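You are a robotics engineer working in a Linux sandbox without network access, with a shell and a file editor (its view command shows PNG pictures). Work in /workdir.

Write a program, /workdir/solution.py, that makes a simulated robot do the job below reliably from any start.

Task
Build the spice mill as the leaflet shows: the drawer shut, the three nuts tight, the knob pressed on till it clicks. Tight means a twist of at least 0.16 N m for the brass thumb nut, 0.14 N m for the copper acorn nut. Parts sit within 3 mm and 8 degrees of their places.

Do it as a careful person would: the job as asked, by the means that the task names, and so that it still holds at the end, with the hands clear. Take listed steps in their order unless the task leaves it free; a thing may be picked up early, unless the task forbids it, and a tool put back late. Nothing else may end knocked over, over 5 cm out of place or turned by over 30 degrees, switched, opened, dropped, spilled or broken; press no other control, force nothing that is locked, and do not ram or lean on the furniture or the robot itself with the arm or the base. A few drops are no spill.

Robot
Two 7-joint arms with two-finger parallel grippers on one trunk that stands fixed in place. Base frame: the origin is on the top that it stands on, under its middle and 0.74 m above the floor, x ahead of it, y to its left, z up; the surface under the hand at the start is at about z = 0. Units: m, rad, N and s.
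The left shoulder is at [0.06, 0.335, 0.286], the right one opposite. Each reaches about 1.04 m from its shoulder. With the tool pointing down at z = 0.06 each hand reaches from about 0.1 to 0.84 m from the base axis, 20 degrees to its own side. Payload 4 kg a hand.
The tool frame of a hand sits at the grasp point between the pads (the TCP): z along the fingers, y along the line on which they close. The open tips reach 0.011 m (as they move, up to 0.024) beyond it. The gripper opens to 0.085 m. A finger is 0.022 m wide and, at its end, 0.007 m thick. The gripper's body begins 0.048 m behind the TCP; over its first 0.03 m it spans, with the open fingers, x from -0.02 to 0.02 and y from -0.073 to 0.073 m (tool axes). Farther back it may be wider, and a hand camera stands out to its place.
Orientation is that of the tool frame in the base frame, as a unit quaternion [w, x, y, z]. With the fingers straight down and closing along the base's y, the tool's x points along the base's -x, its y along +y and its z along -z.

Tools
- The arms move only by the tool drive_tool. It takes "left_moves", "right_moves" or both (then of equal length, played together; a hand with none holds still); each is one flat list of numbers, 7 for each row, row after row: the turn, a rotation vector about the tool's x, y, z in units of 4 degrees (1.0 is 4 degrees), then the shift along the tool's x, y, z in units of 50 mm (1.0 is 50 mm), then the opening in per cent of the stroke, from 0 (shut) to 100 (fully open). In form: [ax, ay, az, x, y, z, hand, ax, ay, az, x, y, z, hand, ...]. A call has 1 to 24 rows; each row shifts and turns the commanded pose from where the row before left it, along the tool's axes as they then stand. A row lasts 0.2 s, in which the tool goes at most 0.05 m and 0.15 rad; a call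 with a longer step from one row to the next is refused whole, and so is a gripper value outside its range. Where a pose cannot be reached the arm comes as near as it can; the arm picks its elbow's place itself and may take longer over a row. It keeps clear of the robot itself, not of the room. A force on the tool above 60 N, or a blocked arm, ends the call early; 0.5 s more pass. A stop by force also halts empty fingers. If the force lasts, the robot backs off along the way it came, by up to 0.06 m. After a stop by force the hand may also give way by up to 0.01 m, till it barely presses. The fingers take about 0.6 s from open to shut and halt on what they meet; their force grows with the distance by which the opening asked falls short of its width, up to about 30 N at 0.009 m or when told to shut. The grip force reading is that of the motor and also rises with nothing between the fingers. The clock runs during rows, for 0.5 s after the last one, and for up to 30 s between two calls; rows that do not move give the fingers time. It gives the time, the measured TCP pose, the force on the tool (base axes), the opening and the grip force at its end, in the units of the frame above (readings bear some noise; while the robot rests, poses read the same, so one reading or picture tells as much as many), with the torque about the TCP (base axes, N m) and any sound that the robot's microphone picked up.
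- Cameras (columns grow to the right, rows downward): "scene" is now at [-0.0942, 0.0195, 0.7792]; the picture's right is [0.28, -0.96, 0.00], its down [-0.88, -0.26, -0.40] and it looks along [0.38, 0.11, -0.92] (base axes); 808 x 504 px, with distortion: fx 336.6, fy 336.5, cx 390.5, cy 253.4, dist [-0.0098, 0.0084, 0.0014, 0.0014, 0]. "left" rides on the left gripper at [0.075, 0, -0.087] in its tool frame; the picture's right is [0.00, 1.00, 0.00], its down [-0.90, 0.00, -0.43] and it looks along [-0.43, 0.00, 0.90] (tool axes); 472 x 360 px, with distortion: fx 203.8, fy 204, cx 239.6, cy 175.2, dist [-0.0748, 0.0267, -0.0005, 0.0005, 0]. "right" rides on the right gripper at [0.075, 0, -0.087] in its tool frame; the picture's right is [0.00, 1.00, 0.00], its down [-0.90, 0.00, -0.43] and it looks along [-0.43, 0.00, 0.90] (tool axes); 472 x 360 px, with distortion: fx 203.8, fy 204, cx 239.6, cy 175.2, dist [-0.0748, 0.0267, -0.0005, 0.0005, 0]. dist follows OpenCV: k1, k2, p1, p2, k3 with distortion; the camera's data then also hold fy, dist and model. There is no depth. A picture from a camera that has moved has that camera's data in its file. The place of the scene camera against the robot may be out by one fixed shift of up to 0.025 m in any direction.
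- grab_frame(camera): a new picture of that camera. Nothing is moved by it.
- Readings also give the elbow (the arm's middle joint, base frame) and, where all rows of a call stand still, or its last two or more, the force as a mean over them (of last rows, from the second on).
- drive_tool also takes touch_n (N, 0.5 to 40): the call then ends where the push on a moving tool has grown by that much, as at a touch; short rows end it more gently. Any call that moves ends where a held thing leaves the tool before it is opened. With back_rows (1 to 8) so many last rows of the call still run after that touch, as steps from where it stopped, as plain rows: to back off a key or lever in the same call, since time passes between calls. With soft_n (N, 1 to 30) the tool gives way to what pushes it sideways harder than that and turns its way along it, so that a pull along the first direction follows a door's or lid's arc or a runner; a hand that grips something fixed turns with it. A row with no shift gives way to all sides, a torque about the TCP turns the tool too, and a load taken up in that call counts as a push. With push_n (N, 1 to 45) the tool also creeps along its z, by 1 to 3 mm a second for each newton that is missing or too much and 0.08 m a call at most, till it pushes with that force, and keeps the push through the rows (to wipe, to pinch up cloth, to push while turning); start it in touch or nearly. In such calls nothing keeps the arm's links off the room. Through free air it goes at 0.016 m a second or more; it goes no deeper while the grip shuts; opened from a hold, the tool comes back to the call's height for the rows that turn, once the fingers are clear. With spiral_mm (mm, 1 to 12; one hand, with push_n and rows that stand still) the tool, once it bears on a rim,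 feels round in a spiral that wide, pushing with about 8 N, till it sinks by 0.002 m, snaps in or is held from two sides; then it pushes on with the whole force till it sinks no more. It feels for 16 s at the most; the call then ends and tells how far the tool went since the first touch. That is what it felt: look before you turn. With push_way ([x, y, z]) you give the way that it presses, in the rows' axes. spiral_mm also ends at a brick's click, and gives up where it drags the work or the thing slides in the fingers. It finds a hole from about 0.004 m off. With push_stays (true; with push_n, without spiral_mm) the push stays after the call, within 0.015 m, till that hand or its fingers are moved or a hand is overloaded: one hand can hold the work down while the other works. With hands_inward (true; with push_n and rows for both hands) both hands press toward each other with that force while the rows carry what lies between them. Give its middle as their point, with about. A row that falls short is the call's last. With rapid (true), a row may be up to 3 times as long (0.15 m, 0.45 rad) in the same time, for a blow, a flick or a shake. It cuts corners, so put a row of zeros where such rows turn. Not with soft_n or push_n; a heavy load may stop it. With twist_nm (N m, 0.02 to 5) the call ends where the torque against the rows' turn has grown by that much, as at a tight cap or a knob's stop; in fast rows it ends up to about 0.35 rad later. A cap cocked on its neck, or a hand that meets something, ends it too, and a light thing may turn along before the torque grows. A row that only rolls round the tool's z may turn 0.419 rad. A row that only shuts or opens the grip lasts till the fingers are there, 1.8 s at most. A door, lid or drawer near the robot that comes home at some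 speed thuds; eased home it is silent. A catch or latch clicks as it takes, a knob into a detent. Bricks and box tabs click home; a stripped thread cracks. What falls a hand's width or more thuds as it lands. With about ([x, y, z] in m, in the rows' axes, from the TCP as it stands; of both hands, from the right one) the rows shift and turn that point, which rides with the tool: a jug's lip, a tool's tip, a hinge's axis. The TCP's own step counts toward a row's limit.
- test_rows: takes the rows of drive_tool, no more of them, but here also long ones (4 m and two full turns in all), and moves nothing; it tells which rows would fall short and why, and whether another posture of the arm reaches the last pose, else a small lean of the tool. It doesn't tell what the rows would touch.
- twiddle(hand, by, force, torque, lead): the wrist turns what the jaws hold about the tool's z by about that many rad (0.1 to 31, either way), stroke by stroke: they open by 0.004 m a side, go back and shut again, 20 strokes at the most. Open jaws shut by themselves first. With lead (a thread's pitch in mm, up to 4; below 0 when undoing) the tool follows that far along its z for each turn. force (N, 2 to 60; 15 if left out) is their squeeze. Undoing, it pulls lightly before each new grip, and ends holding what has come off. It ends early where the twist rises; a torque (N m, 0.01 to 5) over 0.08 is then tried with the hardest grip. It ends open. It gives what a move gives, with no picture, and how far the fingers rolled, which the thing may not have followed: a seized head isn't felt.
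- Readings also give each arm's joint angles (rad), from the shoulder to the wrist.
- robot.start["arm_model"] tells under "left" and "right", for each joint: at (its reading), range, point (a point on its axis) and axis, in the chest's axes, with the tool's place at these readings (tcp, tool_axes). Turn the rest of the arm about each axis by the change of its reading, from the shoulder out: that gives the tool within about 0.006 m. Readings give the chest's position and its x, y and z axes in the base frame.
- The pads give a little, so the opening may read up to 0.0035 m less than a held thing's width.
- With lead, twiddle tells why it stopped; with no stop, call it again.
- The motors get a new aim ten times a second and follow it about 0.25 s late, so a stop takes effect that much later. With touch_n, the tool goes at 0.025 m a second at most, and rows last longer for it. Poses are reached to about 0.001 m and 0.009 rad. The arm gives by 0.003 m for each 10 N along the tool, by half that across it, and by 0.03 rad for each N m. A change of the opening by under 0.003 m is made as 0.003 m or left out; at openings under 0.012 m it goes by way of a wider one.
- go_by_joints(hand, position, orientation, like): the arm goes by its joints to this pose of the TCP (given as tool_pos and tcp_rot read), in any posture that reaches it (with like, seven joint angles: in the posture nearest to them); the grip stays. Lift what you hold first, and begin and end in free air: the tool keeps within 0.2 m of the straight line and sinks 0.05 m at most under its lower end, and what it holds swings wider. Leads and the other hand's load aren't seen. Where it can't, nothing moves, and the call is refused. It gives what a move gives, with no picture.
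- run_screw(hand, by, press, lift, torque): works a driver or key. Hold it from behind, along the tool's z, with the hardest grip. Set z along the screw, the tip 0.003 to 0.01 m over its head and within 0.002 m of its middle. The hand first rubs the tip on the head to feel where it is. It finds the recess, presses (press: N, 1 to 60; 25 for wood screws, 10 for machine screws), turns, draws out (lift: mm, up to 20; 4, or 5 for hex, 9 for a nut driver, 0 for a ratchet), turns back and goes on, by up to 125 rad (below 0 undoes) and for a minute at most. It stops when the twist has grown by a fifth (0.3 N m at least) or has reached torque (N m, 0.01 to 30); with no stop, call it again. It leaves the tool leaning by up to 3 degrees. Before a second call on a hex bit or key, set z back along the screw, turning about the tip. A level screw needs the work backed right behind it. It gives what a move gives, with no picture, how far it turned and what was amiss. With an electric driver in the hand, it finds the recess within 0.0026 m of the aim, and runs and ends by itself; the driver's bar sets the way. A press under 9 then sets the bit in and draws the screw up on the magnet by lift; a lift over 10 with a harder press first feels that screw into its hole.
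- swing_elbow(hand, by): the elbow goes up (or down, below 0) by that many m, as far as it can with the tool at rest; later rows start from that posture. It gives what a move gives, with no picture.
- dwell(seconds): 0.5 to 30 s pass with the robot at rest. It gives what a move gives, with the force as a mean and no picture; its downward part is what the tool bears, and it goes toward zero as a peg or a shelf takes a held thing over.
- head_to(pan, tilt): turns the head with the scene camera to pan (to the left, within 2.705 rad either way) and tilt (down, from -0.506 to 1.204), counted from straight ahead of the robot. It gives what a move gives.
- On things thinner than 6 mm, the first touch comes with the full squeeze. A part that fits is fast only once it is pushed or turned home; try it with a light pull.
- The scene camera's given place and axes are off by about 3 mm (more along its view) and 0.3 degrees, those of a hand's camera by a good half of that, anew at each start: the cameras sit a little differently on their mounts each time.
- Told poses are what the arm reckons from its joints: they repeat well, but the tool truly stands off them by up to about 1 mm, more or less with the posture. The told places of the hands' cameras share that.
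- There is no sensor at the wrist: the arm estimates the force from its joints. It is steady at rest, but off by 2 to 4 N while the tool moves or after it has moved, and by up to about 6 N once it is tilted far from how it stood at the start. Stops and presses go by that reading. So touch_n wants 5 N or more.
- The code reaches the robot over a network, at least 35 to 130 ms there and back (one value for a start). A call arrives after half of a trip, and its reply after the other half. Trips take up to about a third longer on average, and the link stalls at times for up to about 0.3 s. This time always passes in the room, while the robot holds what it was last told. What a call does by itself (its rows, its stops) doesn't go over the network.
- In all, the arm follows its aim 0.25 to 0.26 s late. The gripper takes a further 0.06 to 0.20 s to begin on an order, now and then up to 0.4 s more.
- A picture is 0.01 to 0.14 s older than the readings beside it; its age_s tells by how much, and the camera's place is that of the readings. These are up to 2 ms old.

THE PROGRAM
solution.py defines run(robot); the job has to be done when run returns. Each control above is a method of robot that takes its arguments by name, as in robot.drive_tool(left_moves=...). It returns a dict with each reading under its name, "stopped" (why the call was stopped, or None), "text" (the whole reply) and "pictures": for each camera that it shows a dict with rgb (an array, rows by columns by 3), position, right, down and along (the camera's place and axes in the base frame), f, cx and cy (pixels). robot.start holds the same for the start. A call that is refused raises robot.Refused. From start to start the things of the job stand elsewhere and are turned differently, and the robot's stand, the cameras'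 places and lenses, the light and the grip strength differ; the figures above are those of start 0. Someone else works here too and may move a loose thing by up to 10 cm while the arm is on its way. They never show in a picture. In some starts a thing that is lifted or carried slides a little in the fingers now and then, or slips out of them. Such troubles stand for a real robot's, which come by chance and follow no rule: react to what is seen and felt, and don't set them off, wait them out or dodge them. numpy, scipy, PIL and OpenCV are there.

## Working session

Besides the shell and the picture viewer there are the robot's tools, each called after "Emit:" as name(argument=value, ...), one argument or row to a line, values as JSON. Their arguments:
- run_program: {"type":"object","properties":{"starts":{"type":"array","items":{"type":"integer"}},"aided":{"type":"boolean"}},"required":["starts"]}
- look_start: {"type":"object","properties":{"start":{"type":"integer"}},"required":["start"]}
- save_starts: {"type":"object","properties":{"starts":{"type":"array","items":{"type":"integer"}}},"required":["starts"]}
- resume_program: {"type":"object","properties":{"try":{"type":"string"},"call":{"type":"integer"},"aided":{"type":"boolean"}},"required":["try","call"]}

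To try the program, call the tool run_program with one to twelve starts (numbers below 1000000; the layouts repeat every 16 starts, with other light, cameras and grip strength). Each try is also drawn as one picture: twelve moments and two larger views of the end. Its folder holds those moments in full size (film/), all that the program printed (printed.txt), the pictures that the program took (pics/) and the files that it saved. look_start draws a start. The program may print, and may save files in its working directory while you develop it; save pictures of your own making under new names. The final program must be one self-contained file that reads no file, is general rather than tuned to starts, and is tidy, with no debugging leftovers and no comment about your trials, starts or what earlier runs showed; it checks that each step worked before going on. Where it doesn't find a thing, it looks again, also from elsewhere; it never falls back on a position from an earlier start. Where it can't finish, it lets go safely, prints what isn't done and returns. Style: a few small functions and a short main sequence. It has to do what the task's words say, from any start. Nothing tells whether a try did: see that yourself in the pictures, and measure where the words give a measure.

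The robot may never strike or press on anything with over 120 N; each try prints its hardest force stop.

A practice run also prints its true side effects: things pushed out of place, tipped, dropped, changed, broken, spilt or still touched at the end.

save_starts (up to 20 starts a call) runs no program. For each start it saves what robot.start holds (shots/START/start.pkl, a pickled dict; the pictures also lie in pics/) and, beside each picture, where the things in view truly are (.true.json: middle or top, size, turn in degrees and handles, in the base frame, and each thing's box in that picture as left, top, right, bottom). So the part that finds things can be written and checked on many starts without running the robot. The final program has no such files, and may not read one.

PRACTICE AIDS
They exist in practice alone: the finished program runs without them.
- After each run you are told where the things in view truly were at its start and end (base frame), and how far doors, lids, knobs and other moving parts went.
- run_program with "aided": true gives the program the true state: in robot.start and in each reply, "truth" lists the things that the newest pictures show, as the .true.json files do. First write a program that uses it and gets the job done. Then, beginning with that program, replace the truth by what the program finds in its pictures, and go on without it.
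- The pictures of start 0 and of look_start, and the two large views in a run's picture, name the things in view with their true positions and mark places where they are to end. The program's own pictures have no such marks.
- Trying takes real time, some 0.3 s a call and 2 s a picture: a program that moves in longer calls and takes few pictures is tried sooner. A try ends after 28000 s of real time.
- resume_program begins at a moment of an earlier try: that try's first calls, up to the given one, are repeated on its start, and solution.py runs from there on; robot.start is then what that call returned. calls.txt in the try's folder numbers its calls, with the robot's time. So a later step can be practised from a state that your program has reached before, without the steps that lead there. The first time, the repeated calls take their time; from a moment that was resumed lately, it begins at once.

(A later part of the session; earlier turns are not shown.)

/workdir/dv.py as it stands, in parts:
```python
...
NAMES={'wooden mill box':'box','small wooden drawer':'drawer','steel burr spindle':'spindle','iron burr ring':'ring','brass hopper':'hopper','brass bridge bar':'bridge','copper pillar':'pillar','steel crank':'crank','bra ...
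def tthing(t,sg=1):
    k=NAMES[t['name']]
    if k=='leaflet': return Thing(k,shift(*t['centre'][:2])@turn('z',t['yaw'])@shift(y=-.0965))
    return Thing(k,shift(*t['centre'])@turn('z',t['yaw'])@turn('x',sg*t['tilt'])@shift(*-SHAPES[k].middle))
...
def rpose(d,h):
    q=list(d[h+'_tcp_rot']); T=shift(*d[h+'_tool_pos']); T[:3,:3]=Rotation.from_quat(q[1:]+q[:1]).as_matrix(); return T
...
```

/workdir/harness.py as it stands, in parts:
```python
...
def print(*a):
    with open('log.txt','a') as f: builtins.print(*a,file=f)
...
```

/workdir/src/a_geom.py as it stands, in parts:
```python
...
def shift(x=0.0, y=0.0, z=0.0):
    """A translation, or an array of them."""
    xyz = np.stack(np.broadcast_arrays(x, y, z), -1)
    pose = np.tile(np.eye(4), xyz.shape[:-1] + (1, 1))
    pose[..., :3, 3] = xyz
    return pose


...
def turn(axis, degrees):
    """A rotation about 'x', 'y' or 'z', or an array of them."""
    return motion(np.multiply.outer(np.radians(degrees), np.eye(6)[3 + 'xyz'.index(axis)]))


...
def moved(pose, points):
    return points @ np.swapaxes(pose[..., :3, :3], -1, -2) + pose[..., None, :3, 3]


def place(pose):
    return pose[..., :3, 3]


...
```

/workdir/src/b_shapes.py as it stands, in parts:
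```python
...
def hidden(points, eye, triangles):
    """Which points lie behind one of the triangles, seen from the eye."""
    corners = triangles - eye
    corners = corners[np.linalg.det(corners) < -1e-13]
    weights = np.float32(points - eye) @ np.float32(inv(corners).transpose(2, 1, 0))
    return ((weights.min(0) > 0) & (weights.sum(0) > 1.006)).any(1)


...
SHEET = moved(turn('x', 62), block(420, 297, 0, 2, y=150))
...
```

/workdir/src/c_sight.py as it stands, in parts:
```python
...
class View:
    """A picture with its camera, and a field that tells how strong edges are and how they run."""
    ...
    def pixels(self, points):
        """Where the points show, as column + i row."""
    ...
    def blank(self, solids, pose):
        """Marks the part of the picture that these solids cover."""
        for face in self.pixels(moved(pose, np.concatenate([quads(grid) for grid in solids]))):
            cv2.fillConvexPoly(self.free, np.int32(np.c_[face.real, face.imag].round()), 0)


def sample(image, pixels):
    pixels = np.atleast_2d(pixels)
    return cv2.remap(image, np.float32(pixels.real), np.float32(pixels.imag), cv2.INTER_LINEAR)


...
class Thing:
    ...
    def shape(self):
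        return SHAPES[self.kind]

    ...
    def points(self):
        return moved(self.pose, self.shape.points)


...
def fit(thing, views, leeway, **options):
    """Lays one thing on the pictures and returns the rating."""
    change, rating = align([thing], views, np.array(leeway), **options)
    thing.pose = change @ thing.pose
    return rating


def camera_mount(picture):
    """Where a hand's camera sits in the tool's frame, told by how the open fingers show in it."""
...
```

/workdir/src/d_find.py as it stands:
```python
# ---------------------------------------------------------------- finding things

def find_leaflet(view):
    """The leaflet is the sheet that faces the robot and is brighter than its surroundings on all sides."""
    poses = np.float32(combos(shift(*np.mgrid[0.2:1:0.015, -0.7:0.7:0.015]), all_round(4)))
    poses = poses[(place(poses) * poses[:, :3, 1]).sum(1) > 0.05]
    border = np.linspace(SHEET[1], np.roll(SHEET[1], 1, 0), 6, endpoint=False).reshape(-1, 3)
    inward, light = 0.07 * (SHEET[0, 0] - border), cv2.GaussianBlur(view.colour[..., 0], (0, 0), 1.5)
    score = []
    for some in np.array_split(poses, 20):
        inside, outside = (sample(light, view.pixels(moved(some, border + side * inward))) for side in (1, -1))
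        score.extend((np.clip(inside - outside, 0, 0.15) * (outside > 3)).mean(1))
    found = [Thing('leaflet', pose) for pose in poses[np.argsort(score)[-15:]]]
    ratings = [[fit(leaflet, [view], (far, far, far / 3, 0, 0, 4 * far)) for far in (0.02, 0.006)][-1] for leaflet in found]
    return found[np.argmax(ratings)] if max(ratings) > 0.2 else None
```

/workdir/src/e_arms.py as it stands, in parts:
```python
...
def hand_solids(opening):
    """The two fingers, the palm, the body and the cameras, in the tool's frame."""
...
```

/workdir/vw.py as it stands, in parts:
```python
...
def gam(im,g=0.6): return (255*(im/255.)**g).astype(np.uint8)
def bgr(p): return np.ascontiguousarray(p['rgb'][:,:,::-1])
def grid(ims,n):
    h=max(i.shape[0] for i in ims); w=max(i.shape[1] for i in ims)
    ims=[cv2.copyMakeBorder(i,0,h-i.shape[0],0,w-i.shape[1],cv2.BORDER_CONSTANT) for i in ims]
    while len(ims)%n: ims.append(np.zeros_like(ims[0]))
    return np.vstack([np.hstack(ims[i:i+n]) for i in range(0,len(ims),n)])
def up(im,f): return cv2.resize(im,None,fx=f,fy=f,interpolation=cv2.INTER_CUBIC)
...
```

Emit:
run_program(
  starts=[1,2,3,4,5,6,7,9,12,13,14,15],
  aided=true,
)

```text
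start 1: the program ran to its end; ended at 73 s after 41 calls; force stops 0; side effects: none; picture: runs/024_start1/film.png
truly, at the start (base frame, m): wooden mill box middle [0.439, -0.025, 0.064], turned 11.0 degrees; small wooden drawer middle [0.188, -0.008, 0.02], turned -169.0 degrees; steel burr spindle middle [0.251, -0.255, 0.018], turned -72.0 degrees; iron burr ring middle [0.204, 0.158, 0.011], turned -70.0 degrees; brass hopper middle [0.493, 0.146, 0.019], turned 122.0 degrees; brass bridge bar middle [0.405, -0.278, 0.022], turned -87.0 degrees; copper pillar middle [0.296, 0.017, 0.02], turned 94.0 degrees; copper pillar middle [0.336, -0.064, 0.02], turned -116.0 degrees; steel crank middle [0.523, -0.188, 0.012], turned 109.0 degrees; brass thumb nut middle [0.322, 0.118, 0.008], turned 54.0 degrees; brass thumb nut middle [0.234, -0.232, 0.008], turned 16.0 degrees; black crank knob middle [0.327, -0.158, 0.016], turned 106.0 degrees; wooden parts board middle [0.454, -0.289, 0.011], turned -87.0 degrees; leaflet middle [0.664, -0.086, 0.133], turned -88.0 degrees
truly, at the end (base frame, m): wooden mill box middle [0.439, -0.025, 0.064], turned 11.0 degrees; small wooden drawer middle [0.188, -0.008, 0.02], turned -169.0 degrees; steel burr spindle middle [0.251, -0.255, 0.018], turned -72.0 degrees; iron burr ring middle [0.204, 0.158, 0.011], turned -70.0 degrees; brass hopper middle [0.493, 0.146, 0.019], turned 122.0 degrees; brass bridge bar middle [0.405, -0.278, 0.022], turned -87.0 degrees; copper pillar middle [0.296, 0.017, 0.02], turned 94.0 degrees; copper pillar middle [0.336, -0.064, 0.02], turned -116.0 degrees; steel crank middle [0.523, -0.188, 0.012], turned 109.0 degrees; brass thumb nut middle [0.322, 0.118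, 0.008], turned 54.0 degrees; brass thumb nut middle [0.234, -0.232, 0.008], turned 16.0 degrees; black crank knob middle [0.327, -0.158, 0.016], turned 106.0 degrees

start 2: the program ran to its end; ended at 73 s after 41 calls; force stops 0; side effects: none; picture: runs/024_start2/film.png
truly, at the start (base frame, m): wooden mill box middle [0.446, 0.103, 0.064], turned -94.0 degrees; small wooden drawer middle [0.386, 0.381, 0.02], turned 112.0 degrees; steel burr spindle middle [0.169, 0.135, 0.01], turned 23.0 degrees; iron burr ring middle [0.199, 0.265, 0.011], turned -99.0 degrees; brass hopper middle [0.22, 0.441, 0.019], turned -170.0 degrees; brass bridge bar middle [0.319, -0.087, 0.022], turned -95.0 degrees; copper pillar middle [0.232, 0.194, 0.02], turned 163.0 degrees; copper pillar middle [0.192, 0.136, 0.02], turned 149.0 degrees; steel crank middle [0.351, -0.24, 0.012], turned 55.0 degrees; brass thumb nut middle [0.274, -0.005, 0.008], turned -79.0 degrees; brass thumb nut middle [0.146, -0.164, 0.008], turned -64.0 degrees; copper acorn nut middle [0.188, -0.057, 0.012], turned -136.0 degrees; black crank knob middle [0.231, -0.233, 0.016], turned -148.0 degrees; wooden parts board middle [0.366, -0.104, 0.011], turned -95.0 degrees; leaflet middle [0.627, 0.101, 0.133], turned -95.0 degrees
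truly, at the end (base frame, m): wooden mill box middle [0.446, 0.103, 0.064], turned -94.0 degrees; small wooden drawer middle [0.386, 0.381, 0.02], turned 112.0 degrees; steel burr spindle middle [0.169, 0.135, 0.01], turned 23.0 degrees; iron burr ring middle [0.199, 0.265, 0.011], turned -99.0 degrees; brass hopper middle [0.22, 0.441, 0.019], turned -170.0 degrees; brass bridge bar middle [0.319, -0.087, 0.022], turned -95.0 degrees; copper pillar middle [0.232, 0.194, 0.02], turned 163.0 degrees; copper pillar middle [0.192, 0.136, 0.02], turned 149.0 degrees; steel crank middle [0.351, -0.24, 0.012], turned 55.0 degrees; brass thumb nut middle [0.274, -0.005, 0.008], turned -79.0 degrees; brass thumb nut middle [0.146, -0.164, 0.008], turned -64.0 degrees; copper acorn nut middle [0.188, -0.057, 0.012], turned -136.0 degrees; black crank knob middle [0.231, -0.233, 0.016], turned -148.0 degrees

start 3: the program ran to its end; ended at 82 s after 45 calls; force stops 0; side effects: none; picture: runs/024_start3/film.png
truly, at the start (base frame, m): wooden mill box middle [0.433, 0.034, 0.064], turned -177.0 degrees; small wooden drawer middle [0.261, 0.149, 0.02], turned -154.0 degrees; steel burr spindle middle [0.198, -0.02, 0.01], turned 43.0 degrees; iron burr ring middle [0.226, 0.022, 0.011], turned 74.0 degrees; brass hopper middle [0.24, 0.328, 0.019], turned -145.0 degrees; brass bridge bar middle [0.4, -0.144, 0.022], turned -82.0 degrees; copper pillar middle [0.368, 0.323, 0.02], turned 118.0 degrees; copper pillar middle [0.452, 0.279, 0.02], turned -104.0 degrees; steel crank middle [0.414, 0.13, 0.012], turned -168.0 degrees; brass thumb nut middle [0.267, -0.33, 0.008], turned -175.0 degrees; brass thumb nut middle [0.216, -0.231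, 0.008], turned -13.0 degrees; copper acorn nut middle [0.463, -0.366, 0.012], turned -33.0 degrees; black crank knob middle [0.117, -0.25, 0.016], turned 83.0 degrees; wooden parts board middle [0.449, -0.149, 0.011], turned -82.0 degrees; leaflet middle [0.623, 0.029, 0.133], turned -79.0 degrees
truly, at the end (base frame, m): wooden mill box middle [0.433, 0.034, 0.064], turned -177.0 degrees; small wooden drawer middle [0.261, 0.149, 0.02], turned -154.0 degrees; steel burr spindle middle [0.198, -0.02, 0.01], turned 43.0 degrees; iron burr ring middle [0.226, 0.022, 0.011], turned 74.0 degrees; brass hopper middle [0.24, 0.328, 0.019], turned -145.0 degrees; brass bridge bar middle [0.4, -0.144, 0.022], turned -82.0 degrees; copper pillar middle [0.368, 0.323, 0.02], turned 118.0 degrees; copper pillar middle [0.452, 0.279, 0.02], turned -104.0 degrees; steel crank middle [0.414, 0.13, 0.012], turned -168.0 degrees; brass thumb nut middle [0.267, -0.33, 0.008], turned -175.0 degrees; brass thumb nut middle [0.216, -0.231, 0.008], turned -13.0 degrees; copper acorn nut middle [0.463, -0.366, 0.012], turned -33.0 degrees; black crank knob middle [0.117, -0.25, 0.016], turned 83.0 degrees; leaflet middle [0.623, 0.029, 0.133], turned -79.0 degrees

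start 4: the program ran to its end; ended at 72 s after 40 calls; force stops 0; side effects: none; picture: runs/024_start4/film.png
truly, at the start (base frame, m): wooden mill box middle [0.213, -0.017, 0.064], turned -168.0 degrees; small wooden drawer middle [0.371, 0.27, 0.02], turned -76.0 degrees; steel burr spindle middle [0.297, 0.019, 0.047], turned -127.0 degrees; iron burr ring middle [0.167, 0.311, 0.011], turned 100.0 degrees; brass hopper middle [0.394, 0.437, 0.019], turned -4.0 degrees; brass bridge bar middle [0.36, -0.202, 0.022], turned -92.0 degrees; copper pillar middle [0.474, 0.183, 0.02], turned -101.0 degrees; copper pillar middle [0.247, 0.117, 0.02], turned 68.0 degrees; steel crank middle [0.489, -0.01, 0.012], turned 41.0 degrees; brass thumb nut middle [0.263, -0.289, 0.008], turned 109.0 degrees; brass thumb nut middle [0.348, 0.139, 0.008], turned -51.0 degrees; copper acorn nut middle [0.384, 0.024, 0.012], turned -102.0 degrees; black crank knob middle [0.189, -0.21, 0.016], turned -10.0 degrees; wooden parts board middle [0.408, -0.216, 0.011], turned -92.0 degrees; leaflet middle [0.662, 0.064, 0.133], turned -97.0 degrees
truly, at the end (base frame, m): wooden mill box middle [0.213, -0.017, 0.064], turned -168.0 degrees; small wooden drawer middle [0.371, 0.27, 0.02], turned -76.0 degrees; steel burr spindle middle [0.297, 0.019, 0.047], turned -127.0 degrees; iron burr ring middle [0.167, 0.311, 0.011], turned 100.0 degrees; brass hopper middle [0.394, 0.437, 0.019], turned -4.0 degrees; brass bridge bar middle [0.36, -0.202, 0.022], turned -92.0 degrees; copper pillar middle [0.474, 0.183, 0.02], turned -101.0 degrees; copper pillar middle [0.247, 0.117, 0.02], turned 68.0 degrees; steel crank middle [0.489, -0.01, 0.012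], turned 41.0 degrees; brass thumb nut middle [0.263, -0.289, 0.008], turned 109.0 degrees; brass thumb nut middle [0.348, 0.139, 0.008], turned -51.0 degrees; copper acorn nut middle [0.384, 0.024, 0.012], turned -102.0 degrees; black crank knob middle [0.189, -0.21, 0.016], turned -10.0 degrees

start 5: the program ran to its end; ended at 74 s after 41 calls; force stops 0; side effects: none; picture: runs/024_start5/film.png
truly, at the start (base frame, m): wooden mill box middle [0.413, 0.093, 0.064], turned -151.0 degrees; small wooden drawer middle [0.454, 0.39, 0.02], turned -103.0 degrees; steel burr spindle middle [0.459, -0.185, 0.01], turned -94.0 degrees; iron burr ring middle [0.524, 0.296, 0.011], turned 171.0 degrees; brass hopper middle [0.304, 0.268, 0.019], turned 123.0 degrees; brass bridge bar middle [0.35, -0.093, 0.022], turned -100.0 degrees; copper pillar middle [0.303, 0.153, 0.02], turned -127.0 degrees; copper pillar middle [0.202, 0.162, 0.02], turned -102.0 degrees; steel crank middle [0.264, -0.113, 0.012], turned 13.0 degrees; brass thumb nut middle [0.288, 0.083, 0.008], turned -122.0 degrees; brass thumb nut middle [0.17, 0.104, 0.008], turned -87.0 degrees; copper acorn nut middle [0.248, -0.267, 0.012], turned 148.0 degrees; black crank knob middle [0.573, -0.171, 0.016], turned -55.0 degrees; wooden parts board middle [0.395, -0.114, 0.011], turned -100.0 degrees; leaflet middle [0.654, 0.139, 0.133], turned -100.0 degrees
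truly, at the end (base frame, m): wooden mill box middle [0.413, 0.093, 0.064], turned -151.0 degrees; small wooden drawer middle [0.454, 0.39, 0.02], turned -103.0 degrees; steel burr spindle middle [0.459, -0.185, 0.01], turned -94.0 degrees; iron burr ring middle [0.524, 0.296, 0.011], turned 171.0 degrees; brass hopper middle [0.304, 0.268, 0.019], turned 123.0 degrees; brass bridge bar middle [0.35, -0.093, 0.022], turned -100.0 degrees; copper pillar middle [0.303, 0.153, 0.02], turned -127.0 degrees; copper pillar middle [0.202, 0.162, 0.02], turned -102.0 degrees; steel crank middle [0.264, -0.113, 0.012], turned 13.0 degrees; brass thumb nut middle [0.288, 0.083, 0.008], turned -122.0 degrees; brass thumb nut middle [0.17, 0.104, 0.008], turned -87.0 degrees; copper acorn nut middle [0.248, -0.267, 0.012], turned 148.0 degrees; black crank knob middle [0.573, -0.171, 0.016], turned -55.0 degrees

start 6: the program ran to its end; ended at 78 s after 40 calls; force stops 0; side effects: none; picture: runs/024_start6/film.png
truly, at the start (base frame, m): wooden mill box middle [0.279, -0.032, 0.064], turned -66.0 degrees; small wooden drawer middle [0.325, 0.198, 0.02], turned 150.0 degrees; steel burr spindle middle [0.352, -0.124, 0.013], turned -175.0 degrees; iron burr ring middle [0.141, 0.144, 0.011], turned -145.0 degrees; brass hopper middle [0.435, 0.395, 0.019], turned 148.0 degrees; brass bridge bar middle [0.413, -0.098, 0.022], turned -78.0 degrees; copper pillar middle [0.305, 0.306, 0.02], turned -56.0 degrees; copper pillar middle [0.406, 0.053, 0.02], turned 98.0 degrees; steel crank middle [0.45, 0.125, 0.012], turned -112.0 degrees; brass thumb nut middle [0.661, -0.287, 0.008], turned 36.0 degrees; brass thumb nut middle [0.332,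 0.104, 0.008], turned -165.0 degrees; copper acorn nut middle [0.471, -0.263, 0.012], turned 27.0 degrees; black crank knob middle [0.2, -0.259, 0.016], turned 118.0 degrees; leaflet middle [0.615, 0.143, 0.133], turned -81.0 degrees; wooden parts board middle [0.463, -0.101, 0.011], turned -78.0 degrees
truly, at the end (base frame, m): wooden mill box middle [0.279, -0.032, 0.064], turned -66.0 degrees; small wooden drawer middle [0.325, 0.198, 0.02], turned 150.0 degrees; steel burr spindle middle [0.352, -0.124, 0.013], turned -175.0 degrees; iron burr ring middle [0.141, 0.144, 0.011], turned -145.0 degrees; brass hopper middle [0.435, 0.395, 0.019], turned 148.0 degrees; brass bridge bar middle [0.413, -0.098, 0.022], turned -78.0 degrees; copper pillar middle [0.305, 0.306, 0.02], turned -56.0 degrees; copper pillar middle [0.406, 0.053, 0.02], turned 98.0 degrees; steel crank middle [0.45, 0.125, 0.012], turned -112.0 degrees; brass thumb nut middle [0.661, -0.287, 0.008], turned 36.0 degrees; brass thumb nut middle [0.332, 0.104, 0.008], turned -165.0 degrees; copper acorn nut middle [0.471, -0.263, 0.012], turned 27.0 degrees; black crank knob middle [0.2, -0.259, 0.016], turned 118.0 degrees

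start 7: the program ran to its end; ended at 72 s after 40 calls; force stops 0; side effects: none; picture: runs/024_start7/film.png
truly, at the start (base frame, m): wooden mill box middle [0.298, 0.217, 0.064], turned -22.0 degrees; small wooden drawer middle [0.339, 0.361, 0.02], turned 79.0 degrees; steel burr spindle middle [0.4, 0.148, 0.01], turned -89.0 degrees; iron burr ring middle [0.527, 0.256, 0.011], turned -120.0 degrees; brass hopper middle [0.214, 0.548, 0.019], turned -96.0 degrees; brass bridge bar middle [0.385, -0.005, 0.022], turned -97.0 degrees; copper pillar middle [0.494, 0.194, 0.02], turned 51.0 degrees; copper pillar middle [0.53, 0.349, 0.02], turned 179.0 degrees; steel crank middle [0.292, 0.057, 0.012], turned -160.0 degrees; brass thumb nut middle [0.459, 0.253, 0.008], turned 124.0 degrees; brass thumb nut middle [0.221, -0.106, 0.008], turned 164.0 degrees; copper acorn nut middle [0.272, -0.112, 0.012], turned -85.0 degrees; black crank knob middle [0.423, -0.152, 0.016], turned 98.0 degrees; wooden parts board middle [0.432, -0.023, 0.011], turned -97.0 degrees; leaflet middle [0.672, 0.146, 0.133], turned -95.0 degrees
truly, at the end (base frame, m): wooden mill box middle [0.298, 0.217, 0.064], turned -22.0 degrees; small wooden drawer middle [0.339, 0.361, 0.02], turned 79.0 degrees; steel burr spindle middle [0.4, 0.148, 0.01], turned -89.0 degrees; iron burr ring middle [0.527, 0.256, 0.011], turned -120.0 degrees; brass hopper middle [0.214, 0.548, 0.019], turned -96.0 degrees; brass bridge bar middle [0.385, -0.005, 0.022], turned -97.0 degrees; copper pillar middle [0.494, 0.194, 0.02], turned 51.0 degrees; copper pillar middle [0.53, 0.349, 0.02], turned 179.0 degrees; steel crank middle [0.292, 0.057, 0.012], turned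 -160.0 degrees; brass thumb nut middle [0.459, 0.253, 0.008], turned 124.0 degrees; brass thumb nut middle [0.221, -0.106, 0.008], turned 164.0 degrees; copper acorn nut middle [0.272, -0.112, 0.012], turned -85.0 degrees; black crank knob middle [0.423, -0.152, 0.016], turned 98.0 degrees

start 9: the program ran to its end; ended at 72 s after 41 calls; force stops 0; side effects: none; picture: runs/024_start9/film.png
truly, at the start (base frame, m): wooden mill box middle [0.391, -0.123, 0.064], turned 33.0 degrees; small wooden drawer middle [0.163, -0.07, 0.02], turned 30.0 degrees; steel burr spindle middle [0.538, -0.366, 0.014], turned -23.0 degrees; iron burr ring middle [0.17, 0.079, 0.011], turned 129.0 degrees; brass hopper middle [0.401, 0.188, 0.019], turned -80.0 degrees; brass bridge bar middle [0.416, -0.288, 0.022], turned -75.0 degrees; copper pillar middle [0.216, 0.296, 0.02], turned 161.0 degrees; copper pillar middle [0.523, -0.148, 0.02], turned 104.0 degrees; steel crank middle [0.446, -0.497, 0.012], turned 34.0 degrees; brass thumb nut middle [0.398, 0.031, 0.008], turned 68.0 degrees; brass thumb nut middle [0.253, -0.039, 0.008], turned 74.0 degrees; copper acorn nut middle [0.304, -0.249, 0.012], turned -165.0 degrees; black crank knob middle [0.635, -0.357, 0.016], turned 89.0 degrees; wooden parts board middle [0.466, -0.288, 0.011], turned -75.0 degrees; leaflet middle [0.663, -0.013, 0.133], turned -76.0 degrees
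truly, at the end (base frame, m): wooden mill box middle [0.391, -0.123, 0.064], turned 33.0 degrees; small wooden drawer middle [0.163, -0.07, 0.02], turned 30.0 degrees; steel burr spindle middle [0.538, -0.366, 0.014], turned -23.0 degrees; iron burr ring middle [0.17, 0.079, 0.011], turned 129.0 degrees; brass hopper middle [0.401, 0.188, 0.019], turned -80.0 degrees; brass bridge bar middle [0.416, -0.288, 0.022], turned -75.0 degrees; copper pillar middle [0.216, 0.296, 0.02], turned 161.0 degrees; copper pillar middle [0.523, -0.148, 0.02], turned 104.0 degrees; brass thumb nut middle [0.398, 0.031, 0.008], turned 68.0 degrees; brass thumb nut middle [0.253, -0.039, 0.008], turned 74.0 degrees; copper acorn nut middle [0.304, -0.249, 0.012], turned -165.0 degrees; black crank knob middle [0.635, -0.357, 0.016], turned 89.0 degrees

start 12: the program ran to its end; ended at 95 s after 52 calls; force stops 0; side effects: none; picture: runs/024_start12/film.png
truly, at the start (base frame, m): wooden mill box middle [0.419, 0.24, 0.064], turned -1.0 degrees; small wooden drawer middle [0.186, 0.292, 0.02], turned -102.0 degrees; steel burr spindle middle [0.436, 0.129, 0.01], turned -24.0 degrees; iron burr ring middle [0.412, 0.43, 0.011], turned 156.0 degrees; brass hopper middle [0.551, 0.521, 0.019], turned 165.0 degrees; brass bridge bar middle [0.359, -0.071, 0.022], turned -60.0 degrees; copper pillar middle [0.362, 0.331, 0.02], turned -140.0 degrees; copper pillar middle [0.219, 0.509, 0.02], turned -62.0 degrees; steel crank middle [0.249, -0.004, 0.012], turned 116.0 degrees; brass thumb nut middle [0.379, -0.305, 0.008], turned 81.0 degrees; brass thumb nut middle [0.368, 0.107, 0.008], turned 51.0 degrees; copper acorn nut middle [0.213, -0.146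, 0.012], turned 21.0 degrees; black crank knob middle [0.317, -0.227, 0.016], turned -63.0 degrees; wooden parts board middle [0.407, -0.057, 0.011], turned -60.0 degrees; leaflet middle [0.66, 0.093, 0.133], turned -91.0 degrees
truly, at the end (base frame, m): wooden mill box middle [0.419, 0.24, 0.064], turned -1.0 degrees; small wooden drawer middle [0.186, 0.292, 0.02], turned -102.0 degrees; steel burr spindle middle [0.436, 0.129, 0.01], turned -24.0 degrees; iron burr ring middle [0.412, 0.43, 0.011], turned 156.0 degrees; brass hopper middle [0.551, 0.521, 0.019], turned 165.0 degrees; brass bridge bar middle [0.359, -0.071, 0.022], turned -60.0 degrees; copper pillar middle [0.362, 0.331, 0.02], turned -140.0 degrees; copper pillar middle [0.219, 0.509, 0.02], turned -62.0 degrees; steel crank middle [0.249, -0.004, 0.012], turned 116.0 degrees; brass thumb nut middle [0.379, -0.305, 0.008], turned 81.0 degrees; brass thumb nut middle [0.368, 0.107, 0.008], turned 51.0 degrees; copper acorn nut middle [0.213, -0.146, 0.012], turned 21.0 degrees; black crank knob middle [0.317, -0.227, 0.016], turned -63.0 degrees

start 13: the program ran to its end; ended at 78 s after 45 calls; force stops 0; side effects: none; picture: runs/024_start13/film.png
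truly, at the start (base frame, m): wooden mill box middle [0.447, 0.107, 0.064], turned -90.0 degrees; small wooden drawer middle [0.289, 0.063, 0.02], turned -124.0 degrees; steel burr spindle middle [0.299, -0.251, 0.013], turned 138.0 degrees; iron burr ring middle [0.326, 0.212, 0.011], turned 83.0 degrees; brass hopper middle [0.446, 0.251, 0.019], turned 24.0 degrees; brass bridge bar middle [0.343, -0.166, 0.022], turned -86.0 degrees; copper pillar middle [0.321, -0.026, 0.02], turned -156.0 degrees; copper pillar middle [0.167, 0.102, 0.02], turned 84.0 degrees; steel crank middle [0.563, -0.242, 0.012], turned 13.0 degrees; brass thumb nut middle [0.499, -0.185, 0.008], turned -96.0 degrees; brass thumb nut middle [0.127, 0.036, 0.008], turned -5.0 degrees; copper acorn nut middle [0.181, -0.148, 0.012], turned -49.0 degrees; black crank knob middle [0.2, -0.207, 0.016], turned 120.0 degrees; leaflet middle [0.632, 0.013, 0.133], turned -87.0 degrees; wooden parts board middle [0.392, -0.176, 0.011], turned -87.0 degrees
truly, at the end (base frame, m): wooden mill box middle [0.447, 0.107, 0.064], turned -90.0 degrees; small wooden drawer middle [0.289, 0.063, 0.02], turned -124.0 degrees; steel burr spindle middle [0.299, -0.251, 0.013], turned 138.0 degrees; iron burr ring middle [0.326, 0.212, 0.011], turned 83.0 degrees; brass hopper middle [0.446, 0.251, 0.019], turned 24.0 degrees; brass bridge bar middle [0.343, -0.166, 0.022], turned -86.0 degrees; copper pillar middle [0.321, -0.026, 0.02], turned -156.0 degrees; copper pillar middle [0.167, 0.102, 0.02], turned 84.0 degrees; steel crank middle [0.563, -0.242, 0.012], turned 13.0 degrees; brass thumb nut middle [0.499, -0.185, 0.008], turned -96.0 degrees; brass thumb nut middle [0.127, 0.036, 0.008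], turned -5.0 degrees; copper acorn nut middle [0.181, -0.148, 0.012], turned -49.0 degrees; black crank knob middle [0.2, -0.207, 0.016], turned 120.0 degrees

start 14: the program ran to its end; ended at 104 s after 52 calls; force stops 0; side effects: none; picture: runs/024_start14/film.png
truly, at the start (base frame, m): wooden mill box middle [0.298, -0.014, 0.064], turned -104.0 degrees; small wooden drawer middle [0.144, -0.06, 0.02], turned -116.0 degrees; steel burr spindle middle [0.374, -0.014, 0.049], turned -171.0 degrees; iron burr ring middle [0.358, 0.344, 0.011], turned 30.0 degrees; brass hopper middle [0.14, 0.125, 0.019], turned -82.0 degrees; brass bridge bar middle [0.178, -0.264, 0.022], turned -100.0 degrees; copper pillar middle [0.373, 0.144, 0.02], turned 150.0 degrees; copper pillar middle [0.32, -0.135, 0.02], turned 106.0 degrees; steel crank middle [0.239, -0.143, 0.012], turned -75.0 degrees; brass thumb nut middle [0.406, -0.352, 0.008], turned -137.0 degrees; brass thumb nut middle [0.281, 0.092, 0.008], turned -153.0 degrees; copper acorn nut middle [0.309, -0.408, 0.012], turned 167.0 degrees; black crank knob middle [0.503, -0.324, 0.016], turned -18.0 degrees; leaflet middle [0.605, -0.08, 0.133], turned -101.0 degrees; wooden parts board middle [0.223, -0.285, 0.011], turned -100.0 degrees
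truly, at the end (base frame, m): wooden mill box middle [0.298, -0.014, 0.064], turned -104.0 degrees; small wooden drawer middle [0.144, -0.06, 0.02], turned -116.0 degrees; steel burr spindle middle [0.374, -0.014, 0.049], turned -171.0 degrees; iron burr ring middle [0.358, 0.344, 0.011], turned 30.0 degrees; brass hopper middle [0.14, 0.125, 0.019], turned -82.0 degrees; brass bridge bar middle [0.178, -0.264, 0.022], turned -100.0 degrees; copper pillar middle [0.373, 0.144, 0.02], turned 150.0 degrees; copper pillar middle [0.32, -0.135, 0.02], turned 106.0 degrees; steel crank middle [0.239, -0.143, 0.012], turned -75.0 degrees; brass thumb nut middle [0.406, -0.352, 0.008], turned -137.0 degrees; brass thumb nut middle [0.281, 0.092, 0.008], turned -153.0 degrees; copper acorn nut middle [0.309, -0.408, 0.012], turned 167.0 degrees; black crank knob middle [0.503, -0.324, 0.016], turned -18.0 degrees

start 15: the program ran to its end; ended at 91 s after 43 calls; force stops 0; side effects: none; picture: runs/024_start15/film.png
truly, at the start (base frame, m): wooden mill box middle [0.618, -0.014, 0.064], turned -174.0 degrees; small wooden drawer middle [0.725, 0.139, 0.02], turned -87.0 degrees; steel burr spindle middle [0.197, -0.087, 0.01], turned 47.0 degrees; iron burr ring middle [0.691, 0.271, 0.011], turned 65.0 degrees; brass hopper middle [0.836, 0.198, 0.019], turned -69.0 degrees; brass bridge bar middle [0.315, -0.003, 0.022], turned -168.0 degrees; copper pillar middle [0.719, -0.001, 0.02], turned 89.0 degrees; copper pillar middle [0.514, -0.103, 0.02], turned -135.0 degrees; steel crank middle [0.415, 0.098, 0.012], turned 99.0 degrees; brass thumb nut middle [0.466, -0.084, 0.008], turned -41.0 degrees; brass thumb nut middle [0.619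, 0.111, 0.008], turned 106.0 degrees; copper acorn nut middle [0.474, 0.045, 0.012], turned -144.0 degrees; black crank knob middle [0.329, -0.227, 0.016], turned -102.0 degrees; leaflet middle [0.596, -0.28, 0.133], turned -173.0 degrees; wooden parts board middle [0.313, -0.052, 0.011], turned -168.0 degrees
truly, at the end (base frame, m): wooden mill box middle [0.618, -0.014, 0.064], turned -174.0 degrees; small wooden drawer middle [0.725, 0.139, 0.02], turned -87.0 degrees; steel burr spindle middle [0.197, -0.087, 0.01], turned 47.0 degrees; iron burr ring middle [0.691, 0.271, 0.011], turned 65.0 degrees; brass hopper middle [0.836, 0.198, 0.019], turned -69.0 degrees; brass bridge bar middle [0.315, -0.003, 0.022], turned -168.0 degrees; copper pillar middle [0.719, -0.001, 0.02], turned 89.0 degrees; copper pillar middle [0.514, -0.103, 0.02], turned -135.0 degrees; steel crank middle [0.415, 0.098, 0.012], turned 99.0 degrees; brass thumb nut middle [0.466, -0.084, 0.008], turned -41.0 degrees; brass thumb nut middle [0.619, 0.111, 0.008], turned 106.0 degrees; copper acorn nut middle [0.474, 0.045, 0.012], turned -144.0 degrees; black crank knob middle [0.329, -0.227, 0.016], turned -102.0 degrees; wooden parts board middle [0.313, -0.052, 0.011], turned -168.0 degrees
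```

```bash
cd /workdir; cat >> dv.py <<'E'

def load(run):
    """log of a run: pictures with calibrated .view and truth Things"""
    d=pickle.load(open(f'runs/{run}/log.pkl','rb')); M=d.get('mounts') or {h:camera_mount(d['start']['pictures'][h]) for h in('left','right')}
    for p in d['pics']:
        v=p['view']=View(p); h=p['cam']
        if h!='scene':
            T=p['tool']=rpose(p['read'],h); v.pose=T@M[h]; v.blank(hand_solids(p['read'][h+'_opening'])[:4],T)
    return d
def truths(pics):
    T={}
    for p in pics:
        for t in p['truth'] or []:
            if t['name'] in NAMES and not any(k[0]==t['name'] and norm(np.subtract(k[1],t['centre']))<.004 for k in T): T[t['name'],tuple(t['centre'])]=t
    return [tthing(t) for t in T.values()]
SURVEYS=sorted([r[5:] for r in glob.glob('runs/02[34]_start*')],key=lambda r:int(r[9:]))
E
cat > t6.py <<'E'
from dv import *
d=load('024_start4')
cv2.imwrite('v/a.png',grid([cv2.resize(gam(bgr(p),.8),(640,440)) for p in d['pics']],3))
E
python t6.py; grep -h drift runs/024*/log.txt | sort -k6 | head -30; grep -c '\[\]' runs/024*/log.txt | grep -v ':0'
```

```text
   [24] drift right [0.887, 0.358, -0.325, 1.775, 0.134, 1.03, -0.216]
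   [17] drift right [0.74, 0.18, -0.342, 2.004, 0.077, 0.967, -0.077]
   [21] drift left [0.859, 0.386, -0.346, 1.738, 0.143, 1.033, -0.206]
   [9] drift left [1.094, 0.681, -0.351, 1.203, 0.225, 1.297, -0.126]
   [21] drift left [0.784, 0.311, -0.377, 1.855, 0.133, 1.0, -0.168]
   [25] drift right [0.848, 0.833, -0.38, 0.935, 0.283, 1.419, 0.679]
   [17] drift left [0.986, 0.461, -0.38, 1.628, 0.187, 1.08, -0.113]
   [21] drift left [0.756, 0.211, -0.41, 1.981, 0.105, 0.967, -0.171]
   [25] drift right [0.826, 0.908, -0.443, 0.806, 0.344, 1.484, 0.955]
   [21] drift left [0.935, 0.374, -0.447, 1.773, 0.187, 1.028, -0.14]
   [18] drift left [0.637, 0.958, -0.471, 0.794, 0.59, 1.388, 1.881]
   [24] drift right [0.789, 0.169, -0.522, 2.051, 0.11, 0.949, -0.058]
   [8] drift right [-0.232, 0.216, 0.321, 1.895, -0.079, 1.045, 0.119]
   [9] drift right [-0.463, 0.295, 0.41, 1.911, -0.106, 1.169, 0.136]
   [38] drift left [-0.641, 0.148, 0.51, 2.164, -0.066, 1.056, 0.15]
```

View /workdir/v/a.png

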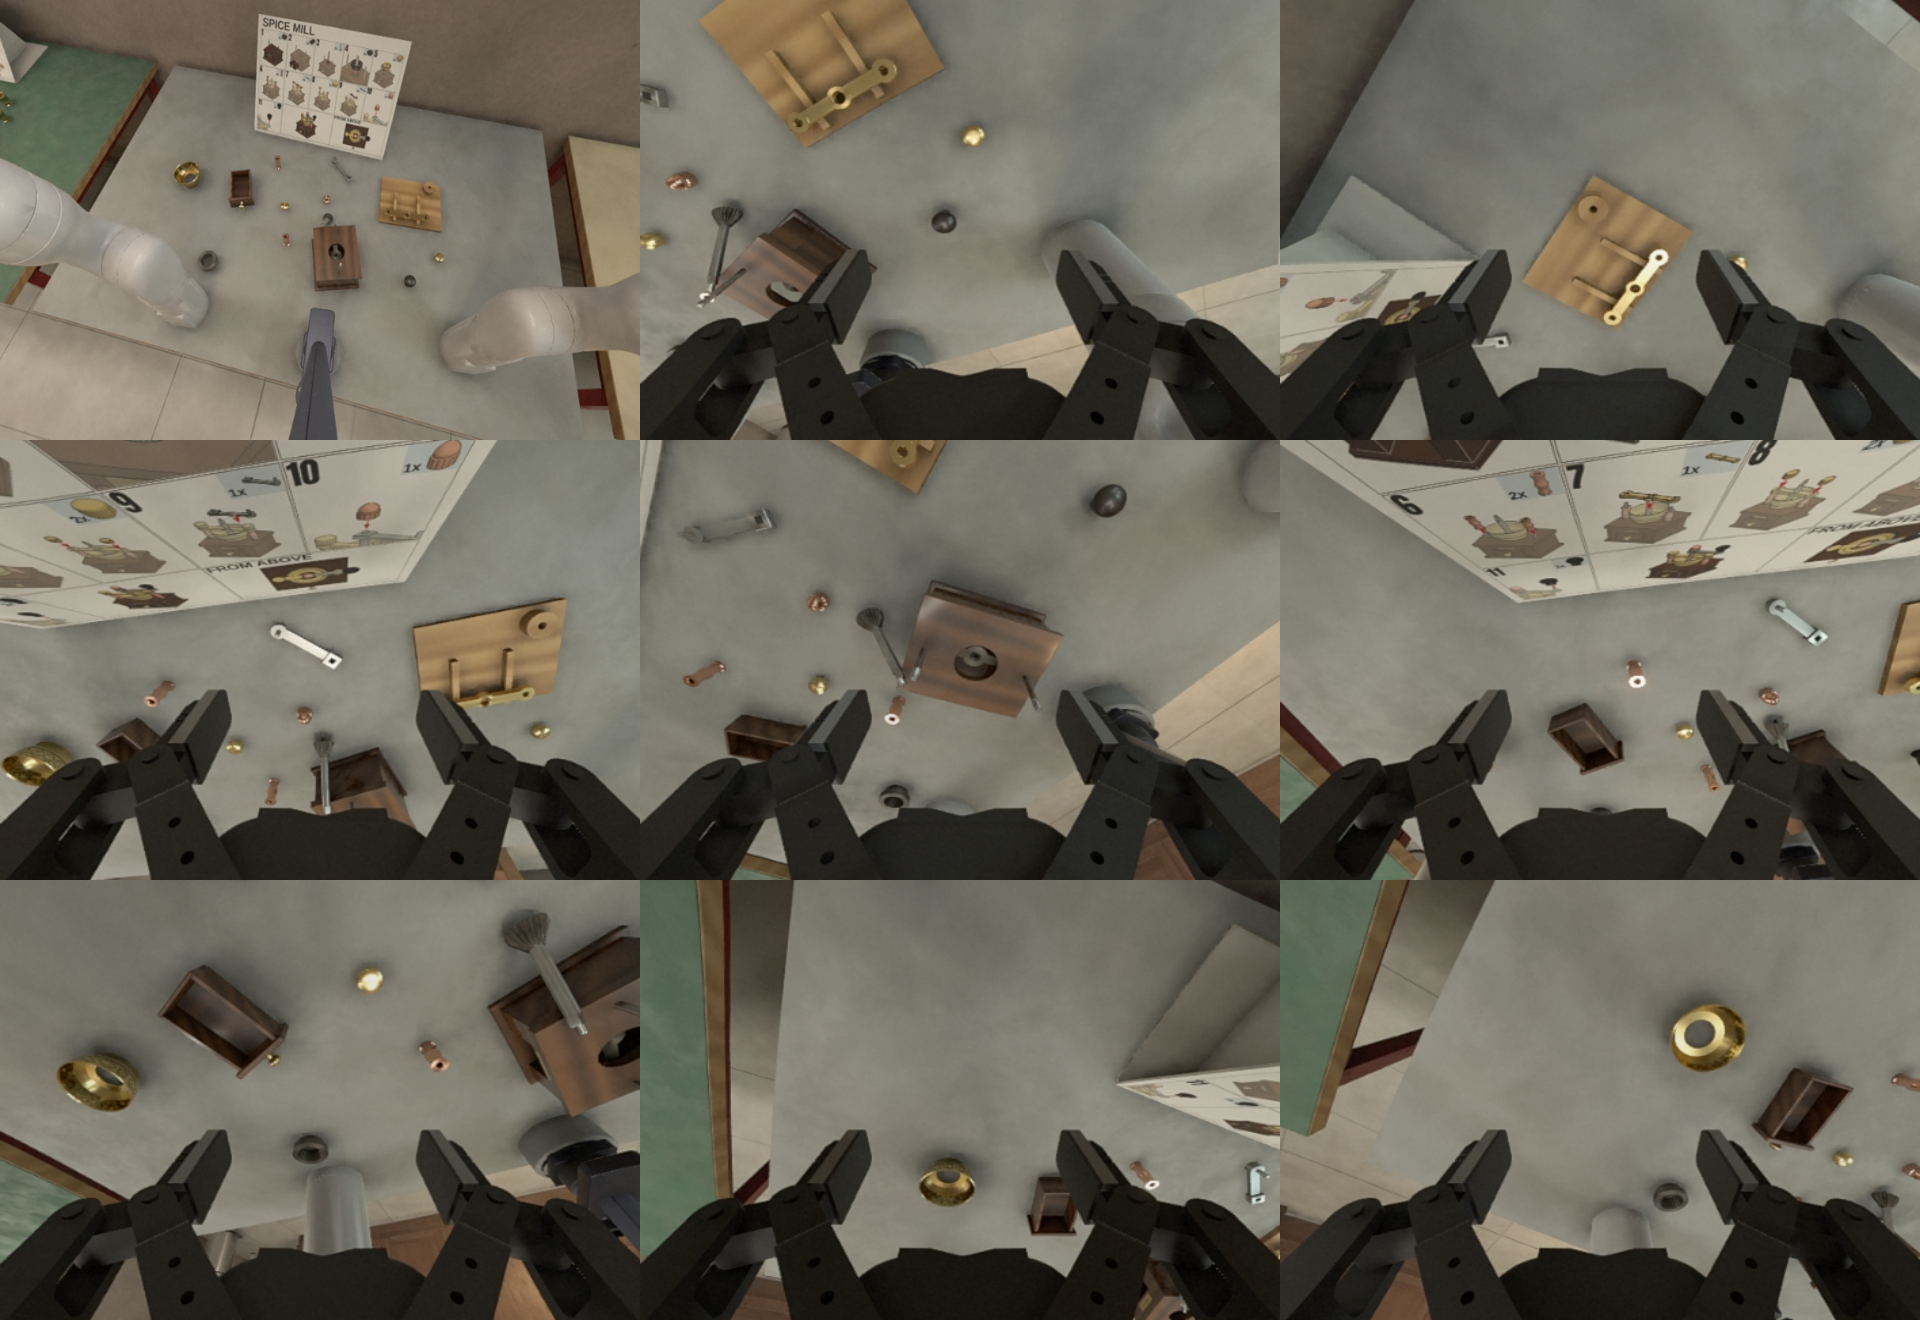

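```bash
cd /workdir; cat > t6.py <<'E'
from dv import *
from collections import defaultdict
D=defaultdict(list)
for r in SURVEYS:
    d=load(r); T=truths(d['pics']); V=[p['view'] for p in d['pics'][1:]]
    out=[]
    for t in T:
        if t.kind=='spindle':
            tr=[x for p in d['pics'] for x in p['truth'] if 'spindle' in x['name']][0]
            c=[Thing('spindle',shift(*tr['centre'])@turn('z',a)@turn('x',tr['tilt'])@shift(z=-.056)) for a in range(0,360,20)]
            t.pose=max(c,key=lambda x:fit(x,V,(.003,.003,.003,.2,.2,.2),others=[o for o in T if o is not t])).pose
        m=t.middle; rt=fit(t,V,(.003,.003,.0,0,0,.03),others=T); out.append(f'{t.kind[:4]} {rt:.2f}/{norm(t.middle-m)*1000:.1f}')
    print(r[4:],*out)
    pickle.dump([(t.kind,t.pose) for t in T],open(f'runs/{r}/T.pkl','wb'))
    for v in V:
        table=np.median(v.colour[v.free>0],0)
        for t in T:
            if t.kind=='leaflet': continue
            pts=t.points[::max(1,len(t.points)//150)]
            for o in T: pts=pts[~hidden(pts,place(v.pose),moved(o.pose,o.shape.triangles))]
            if len(pts)==0: continue
            px=v.pixels(pts); ok=sample(v.free,px)[0]>0
            D[t.kind]+=list(sample(v.colour,px)[0][ok]-table)
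for k,c in D.items():
    print(f'{k:10s}',*[np.percentile(np.array(c)[:,i],[10,25,50,75,90]).round(2) for i in range(3)])
E
python t6.py
```

```text
start0 box 0.35/0.5 draw 0.40/0.9 spin 0.37/0.1 ring 0.38/0.9 hopp 0.36/1.6 brid 0.25/0.7 pill 0.33/1.0 pill 0.34/0.7 cran 0.33/0.3 thum 0.37/0.7 thum 0.40/0.5 acor 0.40/1.3 knob 0.42/0.7 boar 0.38/1.2 leaf 0.51/1.4
start1 box 0.36/0.9 draw 0.38/0.6 spin 0.32/0.2 ring 0.35/2.0 hopp 0.40/1.1 brid 0.28/1.7 pill 0.33/0.6 pill 0.38/1.1 cran 0.35/1.1 thum 0.41/1.0 thum 0.35/0.9 knob 0.49/1.2 acor 0.46/1.2 boar 0.41/0.7 leaf 0.50/1.7
start2 box 0.36/0.7 draw 0.36/0.6 spin 0.28/0.1 ring 0.42/0.2 hopp 0.39/0.6 brid 0.28/0.5 pill 0.31/0.4 pill 0.28/0.1 cran 0.31/0.8 thum 0.40/0.3 thum 0.34/1.2 acor 0.39/0.3 knob 0.48/0.4 boar 0.41/0.4 leaf 0.44/0.2
start3 box 0.41/1.1 draw 0.36/0.6 spin 0.30/0.0 ring 0.38/0.6 hopp 0.36/2.3 brid 0.25/0.5 pill 0.31/0.5 pill 0.32/0.3 cran 0.25/1.0 thum 0.32/1.0 thum 0.35/0.7 acor 0.36/0.6 knob 0.37/1.7 boar 0.39/0.9 leaf 0.41/1.7
start4 box 0.35/1.0 draw 0.37/1.1 spin 0.37/0.1 ring 0.42/0.9 hopp 0.38/0.8 brid 0.35/0.6 pill 0.36/0.6 pill 0.34/0.8 cran 0.29/0.2 thum 0.37/0.9 thum 0.39/0.8 acor 0.39/0.3 knob 0.48/0.6 boar 0.42/0.5 leaf 0.41/2.9
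start5 box 0.33/0.9 draw 0.36/0.6 spin 0.32/0.4 ring 0.31/1.7 hopp 0.36/1.5 brid 0.28/0.8 pill 0.31/0.4 pill 0.33/0.6 cran 0.29/0.4 thum 0.36/0.6 thum 0.33/0.5 acor 0.30/2.1 knob 0.49/0.9 boar 0.35/0.7 leaf 0.52/1.2
start6 box 0.36/1.0 draw 0.37/0.8 spin 0.29/0.3 ring 0.44/0.6 hopp 0.35/0.7 brid 0.32/0.5 pill 0.34/1.2 pill 0.29/0.4 cran 0.32/0.4 thum 0.34/1.5 thum 0.35/1.0 acor 0.38/1.0 knob 0.49/0.4 boar 0.42/0.9 leaf 0.44/0.4
start7 box 0.38/1.1 draw 0.41/1.1 spin 0.30/0.3 ring 0.34/0.9 hopp 0.38/1.8 brid 0.29/1.1 pill 0.32/0.4 pill 0.30/1.0 cran 0.34/0.8 thum 0.35/1.0 thum 0.39/0.8 acor 0.37/1.0 knob 0.50/0.9 boar 0.39/0.8 leaf 0.49/1.8
start9 box 0.36/0.8 draw 0.37/1.3 spin 0.33/0.1 ring 0.37/1.4 hopp 0.43/1.3 brid 0.31/1.0 pill 0.34/1.4 pill 0.34/1.1 cran 0.37/0.8 thum 0.37/0.4 thum 0.38/1.3 acor 0.34/1.2 knob 0.44/1.1 boar 0.38/0.9 leaf 0.50/2.1
start11 box 0.40/0.4 draw 0.37/0.5 spin 0.37/0.6 ring 0.41/1.3 hopp 0.42/0.6 brid 0.35/1.1 pill 0.35/0.6 pill 0.36/1.3 cran 0.35/1.4 thum 0.41/0.9 thum 0.40/0.9 acor 0.41/1.1 knob 0.49/0.9 boar 0.42/1.0 leaf 0.55/3.6
start12 box 0.37/0.3 draw 0.38/0.9 spin 0.31/0.1 ring 0.41/0.3 hopp 0.54/0.5 brid 0.31/0.3 pill 0.34/0.5 pill 0.35/0.9 cran 0.34/1.0 thum 0.39/0.4 thum 0.39/0.9 acor 0.37/0.8 knob 0.46/0.3 boar 0.40/0.5 leaf 0.50/1.2
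start13 box 0.34/1.8 draw 0.34/2.5 spin 0.30/0.2 ring 0.32/1.2 hopp 0.40/0.9 brid 0.27/2.5 pill 0.28/2.3 pill 0.29/2.2 cran 0.38/2.5 thum 0.39/1.5 thum 0.34/2.5 acor 0.37/2.9 knob 0.40/2.5 boar 0.36/2.5 leaf 0.44/2.3
start14 box 0.36/0.6 draw 0.36/1.1 spin 0.33/0.1 ring 0.37/1.1 hopp 0.42/1.7 brid 0.28/1.5 pill 0.28/1.5 pill 0.28/1.0 cran 0.19/0.7 thum 0.29/4.6 thum 0.33/1.0 acor 0.33/0.4 knob 0.45/1.8 boar 0.37/1.2 leaf 0.43/3.0
start15 box 0.35/2.3 draw 0.43/1.5 spin 0.35/0.2 ring 0.37/3.7 hopp 0.47/1.0 brid 0.32/1.5 pill 0.34/0.5 pill 0.29/1.8 cran 0.22/2.0 thum 0.40/1.4 thum 0.37/1.4 acor 0.38/1.6 knob 0.44/1.5 boar 0.44/2.1 leaf 0.40/5.0
box        [-1.18 -0.86 -0.51 -0.34 -0.19] [0.04 0.11 0.17 0.22 0.26] [0.   0.03 0.07 0.11 0.15]
drawer     [-1.28 -1.02 -0.78 -0.54 -0.37] [0.06 0.1  0.14 0.2  0.26] [-0.    0.02  0.05  0.09  0.15]
spindle    [-0.88 -0.67 -0.44 -0.18  0.07] [-0.01 -0.    0.01  0.03  0.05] [-0.02 -0.    0.01  0.03  0.05]
ring       [-1.02 -0.85 -0.61 -0.4  -0.23] [0.   0.01 0.03 0.04 0.05] [0.   0.02 0.03 0.04 0.05]
hopper     [-0.83 -0.66 -0.48 -0.29  0.06] [0.05 0.07 0.12 0.19 0.23] [0.16 0.23 0.3  0.43 0.52]
bridge     [-0.52 -0.35 -0.13  0.19  0.49] [0.02 0.09 0.14 0.19 0.23] [0.09 0.25 0.31 0.35 0.42]
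pillar     [-0.49 -0.38 -0.27 -0.15 -0.01] [0.09 0.13 0.19 0.23 0.26] [0.03 0.06 0.09 0.12 0.13]
crank      [-0.39 -0.24 -0.04  0.24  0.48] [-0.05 -0.02 -0.    0.01  0.02] [-0.05 -0.03 -0.01  0.    0.02]
thumb nut  [-0.39 -0.3  -0.16  0.06  0.36] [0.02 0.04 0.07 0.1  0.13] [0.07 0.12 0.18 0.26 0.32]
acorn nut  [-0.47 -0.37 -0.24 -0.09  0.04] [0.07 0.1  0.15 0.21 0.26] [0.02 0.04 0.07 0.1  0.14]
knob       [-1.06 -0.89 -0.65 -0.42 -0.25] [-0.01  0.    0.02  0.04  0.06] [-0.03 -0.02 -0.    0.01  0.02]
board      [-0.53 -0.26 -0.09 -0.01  0.05] [0.16 0.18 0.2  0.21 0.23] [0.18 0.23 0.25 0.28 0.3 ]
```

```bash
cd /workdir; cat >> src/d_find.py <<'E'
def likeness(view):
    """For each pixel and hue: how much it stands out from the table, and in that hue."""
    colour = view.colour - np.median(view.colour[view.free > 0], 0)
    ground = cv2.medianBlur(np.uint8(128 + 200 * np.clip(colour[..., 0], -0.4, 0.4) * view.free), 61) / 200 - 0.64
    contrast = np.hypot((colour[..., 0] - ground) / 0.2, norm(colour[..., 1:], axis=2) / 0.1)
    return np.float32(np.minimum(contrast, 1)[..., None] ** 2 * np.exp(-((colour[..., None, 1:] - list(HUES.values())) ** 2).sum(3) / 0.11 ** 2))


E
sed -i "s/^def find_leaflet/HUES = {'grey': (0, 0), 'red': (0.17, 0.07), 'yellow': (0.1, 0.26), 'pine': (0.2, 0.25)}\n\n\ndef find_leaflet/" src/d_find.py
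cat > t6.py <<'E'
from dv import *
ims=[]
for r in [SURVEYS[i] for i in(3,4,9,12,13,1)]:
    d=load(r); T=[Thing(*a) for a in pickle.load(open(f'runs/{r}/T.pkl','rb'))]; V=[p['view'] for p in d['pics'][1:]]
    L=[t for t in T if t.kind=='leaflet'][0]
    y,x=np.mgrid[.13:-.56:-.003,-.56:.56:.003]
    pts=moved(L.pose,np.stack([x,y,0*x+.007],-1)); S=0;W=1e-3
    for v in V:
        v.blank([SHEET],L.pose)
        px=v.pixels(pts); w=sample(v.free,px)/norm(pts-place(v.pose),axis=2)**2; S=S+sample(likeness(v),px)*w[...,None]; W=W+w
    S/=W[...,None]
    im=up(np.uint8(255*S[...,[0,2,1]].clip(0,1)),1.7)
    for t in T:
        q=moved(inv(L.pose),t.middle)[0]
        if t.kind in('crank','spindle','ring','knob'): cv2.putText(im,t.kind[0],(int((q[0]+.58)/.003*1.7),int((.11-q[1])/.003*1.7)),0,.5,(255,255,255))
    ims.append(im)
cv2.imwrite('v/a.png',grid(ims,3))
E
python t6.py
```

```text
(no output)
```

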